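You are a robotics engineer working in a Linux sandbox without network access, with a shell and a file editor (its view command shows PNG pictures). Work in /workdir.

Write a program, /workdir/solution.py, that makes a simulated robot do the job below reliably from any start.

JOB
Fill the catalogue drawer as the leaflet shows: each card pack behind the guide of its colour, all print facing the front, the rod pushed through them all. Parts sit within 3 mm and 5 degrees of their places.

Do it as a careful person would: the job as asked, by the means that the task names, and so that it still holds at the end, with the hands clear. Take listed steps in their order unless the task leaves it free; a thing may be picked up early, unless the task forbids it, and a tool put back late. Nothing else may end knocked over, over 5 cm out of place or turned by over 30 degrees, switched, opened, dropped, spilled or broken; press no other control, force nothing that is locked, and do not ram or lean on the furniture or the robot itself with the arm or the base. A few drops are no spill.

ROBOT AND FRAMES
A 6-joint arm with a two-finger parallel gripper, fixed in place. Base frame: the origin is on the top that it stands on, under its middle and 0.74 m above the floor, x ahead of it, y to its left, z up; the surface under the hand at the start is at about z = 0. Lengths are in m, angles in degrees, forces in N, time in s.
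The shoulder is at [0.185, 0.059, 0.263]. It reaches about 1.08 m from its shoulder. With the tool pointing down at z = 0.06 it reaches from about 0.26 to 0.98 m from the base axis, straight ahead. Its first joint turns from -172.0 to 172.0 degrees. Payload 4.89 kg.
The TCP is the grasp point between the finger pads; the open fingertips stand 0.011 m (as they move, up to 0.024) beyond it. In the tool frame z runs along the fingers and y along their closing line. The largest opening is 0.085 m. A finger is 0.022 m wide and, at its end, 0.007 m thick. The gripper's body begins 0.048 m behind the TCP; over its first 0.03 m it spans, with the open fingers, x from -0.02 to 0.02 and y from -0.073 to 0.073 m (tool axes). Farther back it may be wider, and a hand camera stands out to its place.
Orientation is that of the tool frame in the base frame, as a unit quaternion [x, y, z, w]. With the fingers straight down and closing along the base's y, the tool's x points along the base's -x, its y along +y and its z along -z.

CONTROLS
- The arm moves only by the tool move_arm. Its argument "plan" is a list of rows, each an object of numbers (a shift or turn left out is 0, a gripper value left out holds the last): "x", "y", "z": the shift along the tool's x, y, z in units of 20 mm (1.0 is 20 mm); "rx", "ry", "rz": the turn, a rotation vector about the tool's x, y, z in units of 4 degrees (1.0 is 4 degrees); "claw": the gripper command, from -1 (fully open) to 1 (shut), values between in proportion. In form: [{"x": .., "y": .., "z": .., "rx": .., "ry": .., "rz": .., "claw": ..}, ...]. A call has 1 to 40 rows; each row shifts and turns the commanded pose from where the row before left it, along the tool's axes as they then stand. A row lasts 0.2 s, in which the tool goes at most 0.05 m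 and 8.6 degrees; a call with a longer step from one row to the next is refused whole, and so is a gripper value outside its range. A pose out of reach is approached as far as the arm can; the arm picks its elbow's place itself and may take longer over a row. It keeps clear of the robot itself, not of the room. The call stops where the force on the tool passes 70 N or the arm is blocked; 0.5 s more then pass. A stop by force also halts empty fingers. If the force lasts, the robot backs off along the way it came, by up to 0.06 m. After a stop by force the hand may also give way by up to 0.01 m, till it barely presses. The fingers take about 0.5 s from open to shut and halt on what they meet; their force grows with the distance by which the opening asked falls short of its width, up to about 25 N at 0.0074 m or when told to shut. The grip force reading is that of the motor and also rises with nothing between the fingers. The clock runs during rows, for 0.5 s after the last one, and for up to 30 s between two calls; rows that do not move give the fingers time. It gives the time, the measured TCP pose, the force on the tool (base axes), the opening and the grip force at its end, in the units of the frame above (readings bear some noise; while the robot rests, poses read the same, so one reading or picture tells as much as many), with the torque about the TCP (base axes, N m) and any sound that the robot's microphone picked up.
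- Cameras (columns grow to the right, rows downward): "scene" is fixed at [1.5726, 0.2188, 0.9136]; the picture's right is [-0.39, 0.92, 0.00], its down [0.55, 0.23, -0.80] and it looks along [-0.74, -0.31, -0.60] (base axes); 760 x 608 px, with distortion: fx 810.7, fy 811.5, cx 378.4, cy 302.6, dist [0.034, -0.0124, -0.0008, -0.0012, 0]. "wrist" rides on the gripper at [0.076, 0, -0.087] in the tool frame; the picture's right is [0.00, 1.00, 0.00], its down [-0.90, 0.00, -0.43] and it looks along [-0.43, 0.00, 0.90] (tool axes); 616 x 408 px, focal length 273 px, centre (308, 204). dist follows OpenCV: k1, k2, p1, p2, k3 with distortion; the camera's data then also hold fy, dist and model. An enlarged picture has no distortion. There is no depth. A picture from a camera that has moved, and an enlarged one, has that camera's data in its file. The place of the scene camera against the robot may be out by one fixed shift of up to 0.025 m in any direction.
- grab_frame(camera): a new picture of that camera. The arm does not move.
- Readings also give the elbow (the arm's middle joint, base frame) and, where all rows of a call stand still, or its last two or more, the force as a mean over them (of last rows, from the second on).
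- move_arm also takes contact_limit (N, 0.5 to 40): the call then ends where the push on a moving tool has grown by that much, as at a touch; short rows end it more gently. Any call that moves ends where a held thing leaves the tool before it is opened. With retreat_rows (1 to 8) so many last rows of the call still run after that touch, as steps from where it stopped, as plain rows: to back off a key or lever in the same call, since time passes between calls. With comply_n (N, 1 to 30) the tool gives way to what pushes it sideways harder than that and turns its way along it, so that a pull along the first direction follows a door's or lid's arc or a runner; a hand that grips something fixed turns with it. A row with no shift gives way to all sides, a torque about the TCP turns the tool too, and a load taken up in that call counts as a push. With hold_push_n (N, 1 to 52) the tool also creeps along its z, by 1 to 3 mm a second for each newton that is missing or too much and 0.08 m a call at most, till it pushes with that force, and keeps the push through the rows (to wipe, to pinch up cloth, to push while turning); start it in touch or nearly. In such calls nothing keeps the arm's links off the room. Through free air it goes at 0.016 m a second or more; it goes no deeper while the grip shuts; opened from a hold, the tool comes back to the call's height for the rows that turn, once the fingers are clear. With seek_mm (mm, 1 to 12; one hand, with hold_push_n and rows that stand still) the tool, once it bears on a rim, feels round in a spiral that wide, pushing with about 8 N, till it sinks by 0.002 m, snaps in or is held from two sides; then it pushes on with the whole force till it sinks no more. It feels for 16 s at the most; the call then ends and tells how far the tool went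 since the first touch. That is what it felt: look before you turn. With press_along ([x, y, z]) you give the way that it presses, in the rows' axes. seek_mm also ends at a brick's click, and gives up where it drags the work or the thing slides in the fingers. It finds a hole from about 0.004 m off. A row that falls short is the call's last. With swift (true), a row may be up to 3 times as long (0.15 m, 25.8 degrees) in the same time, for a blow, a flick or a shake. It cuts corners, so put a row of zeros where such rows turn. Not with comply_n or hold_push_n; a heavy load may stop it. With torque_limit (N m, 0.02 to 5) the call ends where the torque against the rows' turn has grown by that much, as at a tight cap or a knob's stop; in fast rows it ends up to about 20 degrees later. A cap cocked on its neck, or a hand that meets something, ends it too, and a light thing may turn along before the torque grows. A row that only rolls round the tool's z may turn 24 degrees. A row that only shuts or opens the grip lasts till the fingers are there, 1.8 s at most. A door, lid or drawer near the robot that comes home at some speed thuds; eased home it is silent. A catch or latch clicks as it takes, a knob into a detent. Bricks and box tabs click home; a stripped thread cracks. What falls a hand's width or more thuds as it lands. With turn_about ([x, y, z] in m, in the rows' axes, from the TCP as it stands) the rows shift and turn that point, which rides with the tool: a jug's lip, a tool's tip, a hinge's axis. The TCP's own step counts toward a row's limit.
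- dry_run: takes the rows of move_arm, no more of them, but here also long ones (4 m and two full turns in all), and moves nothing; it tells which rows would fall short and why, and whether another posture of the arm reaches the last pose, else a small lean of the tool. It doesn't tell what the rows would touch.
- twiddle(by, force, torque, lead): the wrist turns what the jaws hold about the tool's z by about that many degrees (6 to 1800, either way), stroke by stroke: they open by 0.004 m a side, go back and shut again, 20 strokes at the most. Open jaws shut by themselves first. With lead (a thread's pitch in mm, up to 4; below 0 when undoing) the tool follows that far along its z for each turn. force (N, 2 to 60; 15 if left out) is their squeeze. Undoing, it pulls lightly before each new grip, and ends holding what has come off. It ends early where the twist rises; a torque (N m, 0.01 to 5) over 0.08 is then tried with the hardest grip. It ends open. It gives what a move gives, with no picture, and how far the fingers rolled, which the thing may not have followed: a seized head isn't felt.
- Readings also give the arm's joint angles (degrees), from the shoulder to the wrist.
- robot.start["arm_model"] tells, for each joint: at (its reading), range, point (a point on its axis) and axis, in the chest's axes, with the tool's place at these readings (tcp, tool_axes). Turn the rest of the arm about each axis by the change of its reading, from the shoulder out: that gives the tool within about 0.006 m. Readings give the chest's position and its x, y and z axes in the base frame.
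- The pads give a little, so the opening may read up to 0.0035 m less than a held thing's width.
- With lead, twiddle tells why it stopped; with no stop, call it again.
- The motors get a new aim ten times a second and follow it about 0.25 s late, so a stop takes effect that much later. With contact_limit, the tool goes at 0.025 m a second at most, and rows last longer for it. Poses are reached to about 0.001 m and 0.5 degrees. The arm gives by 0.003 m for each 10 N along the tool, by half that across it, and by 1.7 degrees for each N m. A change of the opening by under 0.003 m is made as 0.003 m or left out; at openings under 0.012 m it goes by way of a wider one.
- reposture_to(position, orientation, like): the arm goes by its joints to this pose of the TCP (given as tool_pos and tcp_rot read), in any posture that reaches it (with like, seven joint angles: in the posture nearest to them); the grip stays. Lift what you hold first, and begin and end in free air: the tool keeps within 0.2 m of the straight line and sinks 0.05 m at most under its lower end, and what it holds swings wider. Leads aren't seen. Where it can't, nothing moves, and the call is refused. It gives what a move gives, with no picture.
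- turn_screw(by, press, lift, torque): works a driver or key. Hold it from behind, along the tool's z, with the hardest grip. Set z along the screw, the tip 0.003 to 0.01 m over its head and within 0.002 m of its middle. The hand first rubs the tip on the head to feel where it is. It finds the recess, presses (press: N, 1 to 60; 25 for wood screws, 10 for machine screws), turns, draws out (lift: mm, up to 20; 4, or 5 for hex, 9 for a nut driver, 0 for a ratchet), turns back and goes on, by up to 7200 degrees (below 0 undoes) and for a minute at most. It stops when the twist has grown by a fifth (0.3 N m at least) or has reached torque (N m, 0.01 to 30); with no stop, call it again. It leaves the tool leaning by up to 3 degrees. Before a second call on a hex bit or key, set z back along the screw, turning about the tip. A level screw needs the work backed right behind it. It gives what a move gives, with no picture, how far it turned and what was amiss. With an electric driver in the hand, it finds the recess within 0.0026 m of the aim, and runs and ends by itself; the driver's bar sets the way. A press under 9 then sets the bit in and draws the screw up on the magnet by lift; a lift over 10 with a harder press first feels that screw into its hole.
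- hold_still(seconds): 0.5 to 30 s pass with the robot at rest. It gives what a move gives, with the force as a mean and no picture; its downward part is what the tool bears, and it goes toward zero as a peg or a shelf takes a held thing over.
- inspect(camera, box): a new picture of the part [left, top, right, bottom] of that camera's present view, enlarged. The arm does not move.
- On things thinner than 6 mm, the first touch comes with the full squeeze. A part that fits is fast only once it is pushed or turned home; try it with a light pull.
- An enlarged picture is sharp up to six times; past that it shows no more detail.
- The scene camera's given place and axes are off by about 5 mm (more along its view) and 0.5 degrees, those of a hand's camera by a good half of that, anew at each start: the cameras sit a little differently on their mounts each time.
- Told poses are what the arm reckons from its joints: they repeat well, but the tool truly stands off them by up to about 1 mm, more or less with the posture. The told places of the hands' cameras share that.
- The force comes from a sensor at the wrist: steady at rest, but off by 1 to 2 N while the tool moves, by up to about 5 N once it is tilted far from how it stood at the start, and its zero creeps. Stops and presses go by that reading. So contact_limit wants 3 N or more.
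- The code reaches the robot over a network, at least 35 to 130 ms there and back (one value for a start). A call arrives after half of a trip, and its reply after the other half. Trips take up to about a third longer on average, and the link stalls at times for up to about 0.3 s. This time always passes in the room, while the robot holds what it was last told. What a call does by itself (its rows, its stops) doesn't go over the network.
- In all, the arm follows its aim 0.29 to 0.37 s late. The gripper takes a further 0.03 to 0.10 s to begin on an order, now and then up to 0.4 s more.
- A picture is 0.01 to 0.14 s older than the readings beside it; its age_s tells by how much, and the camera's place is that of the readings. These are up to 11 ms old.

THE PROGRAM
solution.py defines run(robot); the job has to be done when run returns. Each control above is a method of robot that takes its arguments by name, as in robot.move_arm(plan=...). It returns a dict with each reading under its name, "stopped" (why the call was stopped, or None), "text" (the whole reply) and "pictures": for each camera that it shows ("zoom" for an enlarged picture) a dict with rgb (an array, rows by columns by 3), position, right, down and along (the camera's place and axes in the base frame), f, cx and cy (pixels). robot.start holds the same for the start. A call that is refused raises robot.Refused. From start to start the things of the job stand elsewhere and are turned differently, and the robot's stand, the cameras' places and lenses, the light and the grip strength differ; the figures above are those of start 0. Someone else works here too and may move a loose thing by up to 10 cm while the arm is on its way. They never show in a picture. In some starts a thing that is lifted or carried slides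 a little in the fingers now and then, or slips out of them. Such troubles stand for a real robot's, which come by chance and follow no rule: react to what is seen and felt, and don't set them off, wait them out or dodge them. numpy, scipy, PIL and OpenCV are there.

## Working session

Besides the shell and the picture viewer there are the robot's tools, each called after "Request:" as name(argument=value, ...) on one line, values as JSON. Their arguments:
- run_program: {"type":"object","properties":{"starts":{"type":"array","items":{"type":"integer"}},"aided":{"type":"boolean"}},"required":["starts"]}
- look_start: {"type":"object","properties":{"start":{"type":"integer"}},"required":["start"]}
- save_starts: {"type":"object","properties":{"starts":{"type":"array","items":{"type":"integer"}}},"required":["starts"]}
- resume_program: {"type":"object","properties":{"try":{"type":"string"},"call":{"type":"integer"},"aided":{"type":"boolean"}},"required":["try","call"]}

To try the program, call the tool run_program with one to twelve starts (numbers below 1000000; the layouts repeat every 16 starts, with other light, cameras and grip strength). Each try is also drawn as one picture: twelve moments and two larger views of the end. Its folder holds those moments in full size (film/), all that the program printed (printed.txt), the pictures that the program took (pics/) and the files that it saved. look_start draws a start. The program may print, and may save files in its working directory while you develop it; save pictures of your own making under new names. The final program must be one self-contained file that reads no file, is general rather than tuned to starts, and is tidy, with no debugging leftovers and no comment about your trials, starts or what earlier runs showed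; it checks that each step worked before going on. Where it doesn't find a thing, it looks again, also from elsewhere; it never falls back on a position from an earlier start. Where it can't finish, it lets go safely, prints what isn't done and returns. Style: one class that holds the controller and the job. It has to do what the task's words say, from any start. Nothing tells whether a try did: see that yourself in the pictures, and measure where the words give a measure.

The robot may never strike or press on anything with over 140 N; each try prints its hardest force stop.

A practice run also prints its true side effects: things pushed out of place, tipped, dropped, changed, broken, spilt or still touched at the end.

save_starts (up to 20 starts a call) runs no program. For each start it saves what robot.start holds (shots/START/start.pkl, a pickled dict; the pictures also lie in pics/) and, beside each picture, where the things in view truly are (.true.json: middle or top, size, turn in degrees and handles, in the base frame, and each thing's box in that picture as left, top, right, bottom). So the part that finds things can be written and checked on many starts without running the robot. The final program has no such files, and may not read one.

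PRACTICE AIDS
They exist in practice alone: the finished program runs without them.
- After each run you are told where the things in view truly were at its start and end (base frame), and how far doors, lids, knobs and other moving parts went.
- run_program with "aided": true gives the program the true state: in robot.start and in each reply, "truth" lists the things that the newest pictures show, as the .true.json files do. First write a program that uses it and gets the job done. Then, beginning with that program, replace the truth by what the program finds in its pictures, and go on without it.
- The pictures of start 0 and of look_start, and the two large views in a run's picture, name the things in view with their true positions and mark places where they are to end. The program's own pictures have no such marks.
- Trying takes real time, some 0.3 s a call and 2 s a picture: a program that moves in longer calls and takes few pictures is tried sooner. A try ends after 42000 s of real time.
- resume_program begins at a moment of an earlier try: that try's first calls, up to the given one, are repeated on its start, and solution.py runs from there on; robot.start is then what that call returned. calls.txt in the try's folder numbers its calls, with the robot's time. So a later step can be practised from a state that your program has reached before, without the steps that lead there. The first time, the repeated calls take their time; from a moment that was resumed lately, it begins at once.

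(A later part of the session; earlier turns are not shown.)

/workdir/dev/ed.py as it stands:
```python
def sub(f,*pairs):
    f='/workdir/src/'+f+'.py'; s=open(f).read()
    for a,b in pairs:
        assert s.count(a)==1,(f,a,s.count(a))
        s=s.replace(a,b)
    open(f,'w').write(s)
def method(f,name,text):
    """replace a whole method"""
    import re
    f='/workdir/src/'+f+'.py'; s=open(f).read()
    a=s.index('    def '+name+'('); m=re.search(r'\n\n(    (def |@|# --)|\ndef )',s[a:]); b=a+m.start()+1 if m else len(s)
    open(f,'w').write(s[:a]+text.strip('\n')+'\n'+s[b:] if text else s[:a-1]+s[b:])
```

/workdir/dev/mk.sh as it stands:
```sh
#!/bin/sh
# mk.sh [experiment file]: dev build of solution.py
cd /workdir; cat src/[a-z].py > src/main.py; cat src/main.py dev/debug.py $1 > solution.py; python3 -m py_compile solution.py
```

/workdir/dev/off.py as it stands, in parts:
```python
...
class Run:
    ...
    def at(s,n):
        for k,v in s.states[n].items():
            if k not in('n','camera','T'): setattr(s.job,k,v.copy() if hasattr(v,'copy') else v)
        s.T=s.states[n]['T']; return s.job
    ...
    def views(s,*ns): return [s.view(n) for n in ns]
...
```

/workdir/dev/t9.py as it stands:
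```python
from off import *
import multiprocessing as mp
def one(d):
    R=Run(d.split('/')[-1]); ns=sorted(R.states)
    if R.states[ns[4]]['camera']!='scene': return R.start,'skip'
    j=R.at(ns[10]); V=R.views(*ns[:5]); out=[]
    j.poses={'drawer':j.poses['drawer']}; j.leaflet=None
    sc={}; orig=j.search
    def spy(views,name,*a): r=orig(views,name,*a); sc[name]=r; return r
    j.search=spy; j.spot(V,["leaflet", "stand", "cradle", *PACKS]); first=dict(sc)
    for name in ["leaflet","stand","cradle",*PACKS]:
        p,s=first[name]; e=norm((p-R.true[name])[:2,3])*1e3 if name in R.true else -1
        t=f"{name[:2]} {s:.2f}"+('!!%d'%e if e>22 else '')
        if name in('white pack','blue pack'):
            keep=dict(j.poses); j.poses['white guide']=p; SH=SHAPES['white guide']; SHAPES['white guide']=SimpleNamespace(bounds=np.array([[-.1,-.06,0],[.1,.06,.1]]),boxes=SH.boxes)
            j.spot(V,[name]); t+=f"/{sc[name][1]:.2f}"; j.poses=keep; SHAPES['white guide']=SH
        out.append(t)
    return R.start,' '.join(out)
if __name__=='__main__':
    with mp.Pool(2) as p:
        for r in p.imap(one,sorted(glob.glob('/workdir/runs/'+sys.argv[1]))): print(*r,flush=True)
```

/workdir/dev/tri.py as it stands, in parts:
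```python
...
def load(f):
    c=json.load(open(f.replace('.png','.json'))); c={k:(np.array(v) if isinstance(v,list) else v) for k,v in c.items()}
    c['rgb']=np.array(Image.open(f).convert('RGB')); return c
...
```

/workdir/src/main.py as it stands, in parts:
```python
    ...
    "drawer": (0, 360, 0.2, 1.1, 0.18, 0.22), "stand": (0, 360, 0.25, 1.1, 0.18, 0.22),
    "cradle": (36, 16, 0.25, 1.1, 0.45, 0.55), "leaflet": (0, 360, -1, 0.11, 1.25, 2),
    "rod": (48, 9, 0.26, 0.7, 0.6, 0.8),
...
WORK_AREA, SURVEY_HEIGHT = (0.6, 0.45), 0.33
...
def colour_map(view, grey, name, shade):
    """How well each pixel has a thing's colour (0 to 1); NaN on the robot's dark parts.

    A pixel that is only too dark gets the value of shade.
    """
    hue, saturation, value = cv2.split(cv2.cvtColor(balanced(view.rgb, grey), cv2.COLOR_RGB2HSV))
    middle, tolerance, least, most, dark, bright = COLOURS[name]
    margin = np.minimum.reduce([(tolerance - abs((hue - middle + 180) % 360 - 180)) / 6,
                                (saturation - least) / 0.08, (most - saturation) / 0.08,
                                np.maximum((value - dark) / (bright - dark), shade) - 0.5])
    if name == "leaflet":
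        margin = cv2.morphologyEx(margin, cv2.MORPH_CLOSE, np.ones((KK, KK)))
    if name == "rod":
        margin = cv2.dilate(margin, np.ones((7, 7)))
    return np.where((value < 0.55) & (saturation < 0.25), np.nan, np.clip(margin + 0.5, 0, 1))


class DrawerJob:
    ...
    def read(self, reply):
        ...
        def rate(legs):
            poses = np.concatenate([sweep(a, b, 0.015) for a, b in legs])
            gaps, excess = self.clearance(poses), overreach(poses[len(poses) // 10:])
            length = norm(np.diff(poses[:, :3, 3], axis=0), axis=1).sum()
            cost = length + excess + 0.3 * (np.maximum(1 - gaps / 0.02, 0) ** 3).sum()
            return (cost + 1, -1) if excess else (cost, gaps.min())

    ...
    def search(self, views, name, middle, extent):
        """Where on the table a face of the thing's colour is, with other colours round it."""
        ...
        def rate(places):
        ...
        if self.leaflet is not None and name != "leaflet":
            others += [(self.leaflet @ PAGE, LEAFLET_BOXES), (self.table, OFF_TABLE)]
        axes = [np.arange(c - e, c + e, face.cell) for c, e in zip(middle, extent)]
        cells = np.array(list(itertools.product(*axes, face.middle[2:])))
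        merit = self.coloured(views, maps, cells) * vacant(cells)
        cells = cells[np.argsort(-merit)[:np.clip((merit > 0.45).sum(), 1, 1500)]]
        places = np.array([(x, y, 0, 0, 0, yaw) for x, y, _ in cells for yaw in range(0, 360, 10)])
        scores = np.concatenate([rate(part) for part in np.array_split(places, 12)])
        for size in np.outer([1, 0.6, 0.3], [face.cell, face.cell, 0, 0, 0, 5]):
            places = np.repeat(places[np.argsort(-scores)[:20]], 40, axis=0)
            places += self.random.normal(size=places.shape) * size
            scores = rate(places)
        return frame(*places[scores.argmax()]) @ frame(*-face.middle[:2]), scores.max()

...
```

```bash
cd /workdir/dev && python3 - <<'E'
from ed import *
sub('a',('np.ones((KK, KK))','np.ones((65, 65))'),('"leaflet": (0, 360, -1, 0.11, 1.25, 2)','"leaflet": (0, 360, -1, 0.11, 1.2, 1.7)'))
E
OMP_NUM_THREADS=1 timeout 400 python3 t9.py '0[78][35]_*' | cut -c1-110; ls ../runs/075_start213/pics/*.png | wc -l; python3 -c "
import pickle;print(len(pickle.load(open('../runs/075_start213/states.pkl','rb'))))"
```

```text
213 le 0.63 st 0.94 cr 0.97 or 0.97 wh 0.98/0.47 bl 0.99/0.60 ye 0.98 pi 0.98 gr 0.99
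214 le 0.53 st 0.86 cr 0.92 or 0.88 wh 0.85/0.38 bl 0.89/0.46 ye 0.85 pi 0.85 gr 0.91
215 le 0.67 st 0.98 cr 0.99 or 0.98 wh 0.99/0.38 bl 0.98/0.64 ye 0.99 pi 0.98 gr 0.99
216 le 0.66 st 0.95 cr 0.97 or 0.86 wh 0.96/0.42 bl 0.98/0.55 ye 0.99 pi 0.98 gr 0.99
217 le 0.61 st 0.95 cr 0.97 or 0.91 wh 0.90/0.28 bl 0.98/0.47 ye 0.96 pi 0.98 gr 0.98
218 le 0.65 st 0.97 cr 0.96 or 0.98 wh 0.99/0.41 bl 0.98/0.41 ye 0.98 pi 0.98 gr 0.99
219 le 0.55 st 0.92 cr 0.90 or 0.78 wh 0.83/0.47 bl 0.89/0.53 ye 0.88 pi 0.79 gr 0.84
220 le 0.71 st 0.94 cr 0.99 or 0.71 wh 0.79/0.39 bl 0.97/0.52 ye 0.99 pi 0.78 gr 0.99
221 le 0.65 st 0.96 cr 0.98 or 0.97 wh 0.99/0.44 bl 0.98/0.56 ye 0.99 pi 0.98 gr 0.99
222 le 0.60 st 0.91 cr 0.99 or 0.99 wh 0.97/0.77 bl 0.91/0.71 ye 0.99 pi 0.98 gr 0.99
223 le 0.55 st 0.81 cr 0.99 or 0.99 wh 0.90/0.48 bl 0.80/0.56 ye 0.97 pi 0.99 gr 0.94
224 le 0.68 st 0.94 cr 0.99 or 0.99 wh 0.95/0.47 bl 0.98/0.53 ye 0.99 pi 0.98 gr 0.99
213 le 0.63 st 0.75!!626 cr 0.97 or 0.41!!65 wh 0.98/0.49 bl 0.99/0.79 ye 0.43!!54 pi 0.98 gr 0.49!!27
219 le 0.57 st 0.90 cr 0.99 or 0.95 wh 0.87/0.46 bl 0.98/0.61 ye 0.99 pi 0.98 gr 0.97
225 le 0.67 st 0.89 cr 0.98 or 0.97 wh 0.93/0.46 bl 0.99/0.53 ye 0.99 pi 0.98 gr 0.90
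226 le 0.68 st 0.87 cr 0.99 or 0.99 wh 0.98/0.45 bl 0.98/0.67 ye 0.97 pi 0.98 gr 0.98
227 le 0.57 st 0.82 cr 0.99 or 0.98 wh 0.89/0.42 bl 0.99/0.66 ye 0.98 pi 0.96 gr 0.99
228 le 0.68 st 0.93 cr 0.99 or 0.98 wh 0.90/0.33 bl 0.85/0.62 ye 0.98 pi 0.99 gr 0.99
229 le 0.64 st 0.94 cr 0.99 or 0.98 wh 0.98/0.46 bl 0.99/0.64 ye 0.99 pi 0.98 gr 0.96
230 le 0.62 st 0.78 cr 0.97 or 0.99 wh 0.89/0.62 bl 0.96/0.81 ye 0.99 pi 0.98 gr 0.99
231 le 0.61 st 0.93 cr 0.98 or 0.99 wh 0.99/0.51 bl 0.99/0.82 ye 0.99 pi 0.98 gr 0.97
232 le 0.70 st 0.94 cr 0.97 or 0.87 wh 0.93/0.40 bl 0.98/0.43 ye 0.99 pi 0.98 gr 0.99
233 le 0.79 st 0.91 cr 0.98 or 0.98 wh 0.61/0.49 bl 0.91/0.57 ye 0.86 pi 0.98 gr 0.99
234 le 0.52 st 0.91 cr 0.93 or 0.88 wh 0.98/0.48 bl 0.98/0.59 ye 0.89 pi 0.98 gr 0.99
127 le 0.81 st 0.94 cr 0.95 or 0.87 wh 0.96/0.34 bl 0.98/0.49 ye 0.98 pi 0.79!!23 gr 0.98
234 le 0.52 st 0.91 cr 0.93 or 0.87 wh 0.98/0.48 bl 0.98/0.56 ye 0.89 pi 0.98 gr 0.99
444 le 0.53 st 0.85 cr 0.98 or 0.98 wh 0.92/0.36 bl 0.82/0.61 ye 0.98 pi 0.82 gr 0.99
458 le 0.54 st 0.88 cr 0.93!!22 or 0.90 wh 0.94/0.34 bl 0.98/0.62 ye 0.99 pi 0.98 gr 0.99
469 le 0.73 st 0.92 cr 0.99 or 0.93 wh 0.99/0.44 bl 0.97/0.58 ye 0.99 pi 0.98 gr 0.99
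166
164
```

```bash
cd /workdir; n=$(grep -n "^> file_part \['green guide" runs/083_start444/log.txt | head -1 | cut -d: -f1); tail -n +$n runs/083_start444/log.txt | grep -E "^HOLD|^GRASP|^<|^!|contact_limit|^measure0 green" | cut -c1-150 | head -40
```

```text
GRASP green guide [-42.5   0.   83. ] tilt 0.0 dir -1.0
measure0 green guide pics [312] match 0.93 moved [-0.47  0.46 -0.12  0.05  0.04  0.01] ERR [0.  0.  0.7] yaw -0.4 tilt 0 cpu 0.0
  #313 t=567 move 9 {'contact_limit': 4} p=[  96.3 -405.3  112.5] w=11.6 F=[0.2, -0.6, 0.4] M=[0.07, 0.04, 0.03]   
measure0 green guide pics [318, 319] match 0.93 moved [ 0.73 -0.08 -0.36 -0.03 -0.1   0.01] ERR [0.2 0.1 0.5] yaw 0.4 tilt 0 cpu 0.0
HOLD green guide tool in part [  43.13    0.04 -107.22   -0.02    0.09    0.01] vs seat [  0.68   0.3  119.03   0.08  -0.16  -0.09]
  #321 t=579 move 13 {'contact_limit': 4} p=[ 364.4 -382.7  164.7] w=2.9 F=[0.3, -0.6, -0.1] M=[0.1, 0.03, 0.01]   
measure0 green guide pics [322, 323] match 0.88 moved [ 0.2   0.04  0.53  0.24 -0.44 -0.26] ERR [-0.1  0.5  1.1] yaw 0.0 tilt 0 cpu 0.0
HOLD green guide tool in part [  42.5     0.26 -107.03    0.23    0.54   -0.25] vs seat [ 0.27 -0.69 51.72  0.31 -0.61 -0.46]
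  #325 t=582 move 3 {'contact_limit': 4} p=[ 365.  -382.9  161.4] w=2.9 F=[0.8, -1.2, -0.4] M=[0.19, 0.11, 0.01]   
  #326 t=589 move 40 {'contact_limit': 9} p=[ 365.1 -382.   158.1] w=2.9 F=[-0.4, 1.8, 1.0] M=[0.19, 0.06, 0.0] stopped in row 34: the force on the to
measure0 green guide pics [327, 328] match 0.88 moved [-0.45 -0.03 -0.35 -0.16  0.56  0.05] ERR [ 0.2 -0.2  0.7] yaw 0.2 tilt 1 cpu 0.0
HOLD green guide tool in part [  44.02    1.84 -109.98    3.18    3.03    0.25] vs seat [ 4.72  3.89 43.7   2.86 -2.4   0.12]
< enter_grooves False
measure0 green guide pics [330, 331] match 0.92 moved [-0.26 -0.19 -0.4  -0.21  0.22  0.26] ERR [ 3.4 -2.9 -0.3] yaw 0.8 tilt 1 cpu 0.0
HOLD green guide tool in part [  44.17    1.83 -110.22    2.96    2.82    0.5 ] vs seat [ 6.11  4.79 54.41  2.69 -2.44  0.38]
  #333 t=594 move 6 {'contact_limit': 4} p=[ 367.  -382.3  165.2] w=2.9 F=[0.5, -0.6, -0.2] M=[0.09, 0.08, 0.01]   
  #334 t=602 move 40 {'contact_limit': 9} p=[ 367.4 -381.6  158.5] w=2.9 F=[0.1, 0.0, 2.8] M=[0.26, 0.1, 0.0]   
measure0 green guide pics [335, 336] match 0.88 moved [ 0.26  1.12  0.96  0.59 -0.08  0.2 ] ERR [ 3.1 -3.5 -0. ] yaw 0.9 tilt 4 cpu 0.0
HOLD green guide tool in part [  44.26    2.   -109.31    3.55    2.91    0.72] vs seat [-0.02  1.48 42.55  0.38  0.31  0.35]
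< enter_grooves True
  #337 t=604 move 20 {'contact_limit': 7} p=[ 367.8 -381.8  158.1] w=2.9 F=[0.0, -0.8, 0.4] M=[0.07, -0.04, 0.02] stopped in row 6: the force on the t
  #338 t=606 move 19 {'contact_limit': 7} p=[ 368.1 -380.9  158.2] w=3.2 F=[0.9, -1.3, 1.3] M=[0.17, 0.02, 0.11] stopped in row 5: the force on the to
  #339 t=608 move 19 {'contact_limit': 7} p=[ 367.5 -381.7  158.2] w=3.2 F=[1.4, -0.7, 1.1] M=[0.23, 0.01, 0.12] stopped in row 5: the force on the to
measure0 green guide pics [341, 342] match 0.69 moved [-2.54  0.08 -1.61 -0.01  1.47 -0.04] ERR [ 2.  -2.8 -0.2] yaw 0.5 tilt 5 cpu 0.0
HOLD green guide tool in part [  42.02    1.43 -105.95    3.99    1.37    1.39] vs seat [-4.54  1.64 54.22 -0.1   1.41  0.67]
  #344 t=611 move 5 {'contact_limit': 4} p=[ 367.4 -383.9  161.3] w=3.2 F=[1.7, 0.3, -0.3] M=[0.25, -0.13, 0.17]   
  #345 t=619 move 40 {'contact_limit': 9} p=[ 368.3 -383.8  158.2] w=3.2 F=[1.1, -2.1, 0.3] M=[0.26, -0.08, 0.14] stopped in row 36: the force on the 
measure0 green guide pics [346, 347] match 0.88 moved [-2.16 -0.19 -0.9  -0.19  1.36  0.25] ERR [2.9 0.1 2.3] yaw 1.8 tilt 4 cpu 0.0
HOLD green guide tool in part [  42.38    1.46 -105.88    3.78    0.02    1.69] vs seat [-1.62  0.88 44.92 -0.41  1.37  0.31]
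< enter_grooves False
measure0 green guide pics [349, 350] match 0.87 moved [-0.29 -0.2  -0.28 -0.22  0.19  0.07] ERR [2.5 0.1 2.4] yaw 1.7 tilt 4 cpu 0.0
HOLD green guide tool in part [  42.44    1.31 -106.03    3.56   -0.17    1.76] vs seat [-1.57  1.35 52.96 -0.49  1.38  0.23]
  #352 t=623 move 4 {'contact_limit': 4} p=[ 366.6 -383.5  161.4] w=3.6 F=[2.7, -0.8, 0.0] M=[0.14, -0.11, 0.2]   
  #353 t=630 move 40 {'contact_limit': 9} p=[ 367.8 -382.5  158.6] w=3.2 F=[0.1, 4.1, 4.0] M=[0.13, -0.07, 0.1] stopped in row 31: the force on the to
measure0 green guide pics [354, 355] match 0.90 moved [-0.56 -0.15 -0.08 -0.14  0.41  0.04] ERR [2.9 0.5 2.3] yaw 1.7 tilt 3 cpu 0.0
HOLD green guide tool in part [  42.63    1.23 -105.81    3.42   -0.57    1.81] vs seat [-1.5   0.97 45.86 -0.38  0.69  0.21]
< enter_grooves False
measure0 green guide pics [357, 358] match 0.90 moved [ 0.41  0.56 -0.42  0.29 -0.27  0.05] ERR [ 2.4 -0.1  2.8] yaw 1.8 tilt 3 cpu 0.0
HOLD green guide tool in part [  42.52    1.25 -106.42    3.71   -0.3     1.85] vs seat [ 0.55  1.43 50.38  0.03  0.22  0.24]
  #360 t=634 move 4 {'contact_limit': 4} p=[ 368.1 -384.5  162.5] w=3.2 F=[1.4, 0.1, 0.1] M=[0.1, -0.06, 0.13] stopped in row 3: the force on the tool
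```

```bash
cd /workdir/dev && python3 - <<'E'
from off import *
R=Run('075_start213'); ns=sorted(R.states)
j=R.at(ns[10]); V=R.views(*ns[:5]); j.poses={'drawer':j.poses['drawer']}
for k in range(8):
    p,s=j.search(V,'stand',j.middle,WORK_AREA); print(p[:2,3],round(s,2),end=' | ')
E
```

```text
[ 0.81 -0.37] 0.75 | [ 0.81 -0.37] 0.75 | [ 0.8  -0.37] 0.75 | [ 0.18 -0.35] 0.78 | [ 0.81 -0.37] 0.75 | [ 0.81 -0.37] 0.75 | [ 0.81 -0.37] 0.75 | [ 0.17 -0.34] 0.82 | 
```

```bash
cd /workdir/dev && python3 - <<'E'
from ed import *
sub('a',('''        for size in np.outer([1, 0.6, 0.3], [face.cell, face.cell, 0, 0, 0, 5]):
            places = np.repeat(places[np.argsort(-scores)[:20]], 40, axis=0)
            places += self.random.normal(size=places.shape) * size
            scores = rate(places)
''','''        for size in np.outer([1, 0.7, 0.45, 0.3], [face.cell, face.cell, 0, 0, 0, 5]):
            best = scores.reshape(-1, 36).argmax(1) + np.arange(0, len(scores), 36)
            best = best[np.argsort(-scores[best])[:50]]
            steps = self.random.normal(size=(len(best), 36, 6)) * size
            steps[:, 0] = 0
            places = (places[best, None] + steps).reshape(-1, 6)
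            scores = rate(places)
'''))
s=open('t9.py').read().replace("if name in('white pack','blue pack'):","if name in('white pack','stand','cradle'):").replace("[[-.1,-.06,0],[.1,.06,.1]]","[[-.16,-.06,0],[.16,.06,.1]]").replace("keep=dict(j.poses); j.poses['white guide']=p;","keep=dict(j.poses); j.poses={k:v for k,v in keep.items() if 'pack' in name or 'pack' not in k}; j.poses['white guide']=p;")
open('t9.py','w').write(s)
E
OMP_NUM_THREADS=1 timeout 500 python3 t9.py '0[78][35]_*' | cut -c1-120
```

```text
213 le 0.63 st 0.89/0.75 cr 0.97/0.71 or 0.97 wh 0.98/0.48 bl 0.99 ye 0.98 pi 0.98 gr 0.99
214 le 0.52 st 0.86/0.60 cr 0.92/0.75 or 0.87 wh 0.85/0.40 bl 0.89 ye 0.84 pi 0.86 gr 0.91
215 le 0.67 st 0.98/0.67 cr 0.99/0.80 or 0.98 wh 0.99/0.38 bl 0.98 ye 0.99 pi 0.98 gr 0.99
216 le 0.66 st 0.95/0.61 cr 0.97/0.82 or 0.85 wh 0.97/0.42 bl 0.98 ye 0.99 pi 0.98 gr 0.99
217 le 0.61 st 0.95/0.63 cr 0.97/0.72 or 0.91 wh 0.90/0.28 bl 0.98 ye 0.96 pi 0.98 gr 0.98
218 le 0.64 st 0.96/0.67 cr 0.96/0.83 or 0.98 wh 0.99/0.41 bl 0.98 ye 0.98 pi 0.98 gr 0.99
219 le 0.55 st 0.92/0.65 cr 0.90/0.77 or 0.78 wh 0.83/0.48 bl 0.90 ye 0.89 pi 0.79 gr 0.85
220 le 0.72 st 0.94/0.61 cr 0.99/0.82 or 0.70 wh 0.80/0.38 bl 0.97 ye 0.99 pi 0.78 gr 0.99
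221 le 0.65 st 0.96/0.66 cr 0.98/0.79 or 0.97 wh 0.99/0.44 bl 0.98 ye 0.99 pi 0.98 gr 0.99
222 le 0.60 st 0.90/0.63 cr 0.99/0.75 or 0.99 wh 0.96/0.77 bl 0.91 ye 0.99 pi 0.98 gr 0.99
223 le 0.56 st 0.84/0.66 cr 0.99/0.74 or 0.99 wh 0.90/0.49 bl 0.80 ye 0.98 pi 0.99 gr 0.94
224 le 0.68 st 0.93/0.72 cr 0.99/0.82 or 0.99 wh 0.95/0.46 bl 0.98 ye 0.99 pi 0.98 gr 0.99
213 le 0.63 st 0.89/0.75 cr 0.97/0.72 or 0.97 wh 0.98/0.49 bl 0.99 ye 0.98 pi 0.98 gr 0.99
219 le 0.57 st 0.92/0.65 cr 0.99/0.75 or 0.95 wh 0.87/0.46 bl 0.98 ye 0.99 pi 0.98 gr 0.97
225 le 0.67 st 0.90/0.67 cr 0.98/0.78 or 0.97 wh 0.94/0.46 bl 0.99 ye 0.99 pi 0.98 gr 0.90
226 le 0.68 st 0.82/0.66 cr 0.99/0.83 or 0.99 wh 0.97/0.48 bl 0.98 ye 0.98 pi 0.98 gr 0.98
227 le 0.57 st 0.81/0.70 cr 0.99/0.82 or 0.98 wh 0.89/0.41 bl 0.99 ye 0.98 pi 0.96 gr 0.99
228 le 0.67 st 0.93/0.63 cr 0.99/0.83 or 0.98 wh 0.90/0.34 bl 0.84 ye 0.98 pi 0.99 gr 0.99
229 le 0.64 st 0.93/0.73 cr 0.99/0.73 or 0.99 wh 0.98/0.46 bl 0.99 ye 0.99 pi 0.98 gr 0.96
230 le 0.61 st 0.78/0.60 cr 0.97/0.76 or 0.99 wh 0.89/0.61 bl 0.96 ye 0.99 pi 0.98 gr 0.99
231 le 0.60 st 0.91/0.71 cr 0.98/0.83 or 0.99 wh 0.99/0.51 bl 0.99 ye 0.99 pi 0.98 gr 0.97
232 le 0.70 st 0.94/0.60 cr 0.97/0.80 or 0.86 wh 0.92/0.40 bl 0.98 ye 0.99 pi 0.98 gr 0.99
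233 le 0.79 st 0.90/0.71 cr 0.98/0.85 or 0.98 wh 0.60/0.49 bl 0.91 ye 0.86 pi 0.98 gr 0.99
234 le 0.51 st 0.91/0.61 cr 0.93/0.79 or 0.88 wh 0.98/0.48 bl 0.98 ye 0.90 pi 0.98 gr 0.99
127 le 0.81 st 0.94/0.68 cr 0.95/0.78 or 0.87 wh 0.96/0.33 bl 0.98 ye 0.98 pi 0.79!!23 gr 0.98
234 le 0.52 st 0.91/0.62 cr 0.93/0.80 or 0.87 wh 0.98/0.48 bl 0.98 ye 0.89 pi 0.98 gr 0.99
444 le 0.53 st 0.85/0.74 cr 0.98/0.86 or 0.98 wh 0.93/0.36 bl 0.82 ye 0.98 pi 0.82 gr 0.99
458 le 0.54 st 0.86/0.71 cr 0.93/0.73 or 0.90 wh 0.94/0.33 bl 0.98 ye 0.99 pi 0.98 gr 0.99
469 le 0.73 st 0.91/0.76 cr 0.99/0.78 or 0.93 wh 0.99/0.44 bl 0.97 ye 0.99 pi 0.98 gr 0.99
```

```bash
cd /workdir && sh dev/mk.sh; awk 'length>100{print FILENAME": "FNR}' src/main.py; python3 -m pyflakes src/main.py 2>&1 | head; cp -r src src_v84
```

```text
python3.13: No module named pyflakes
```

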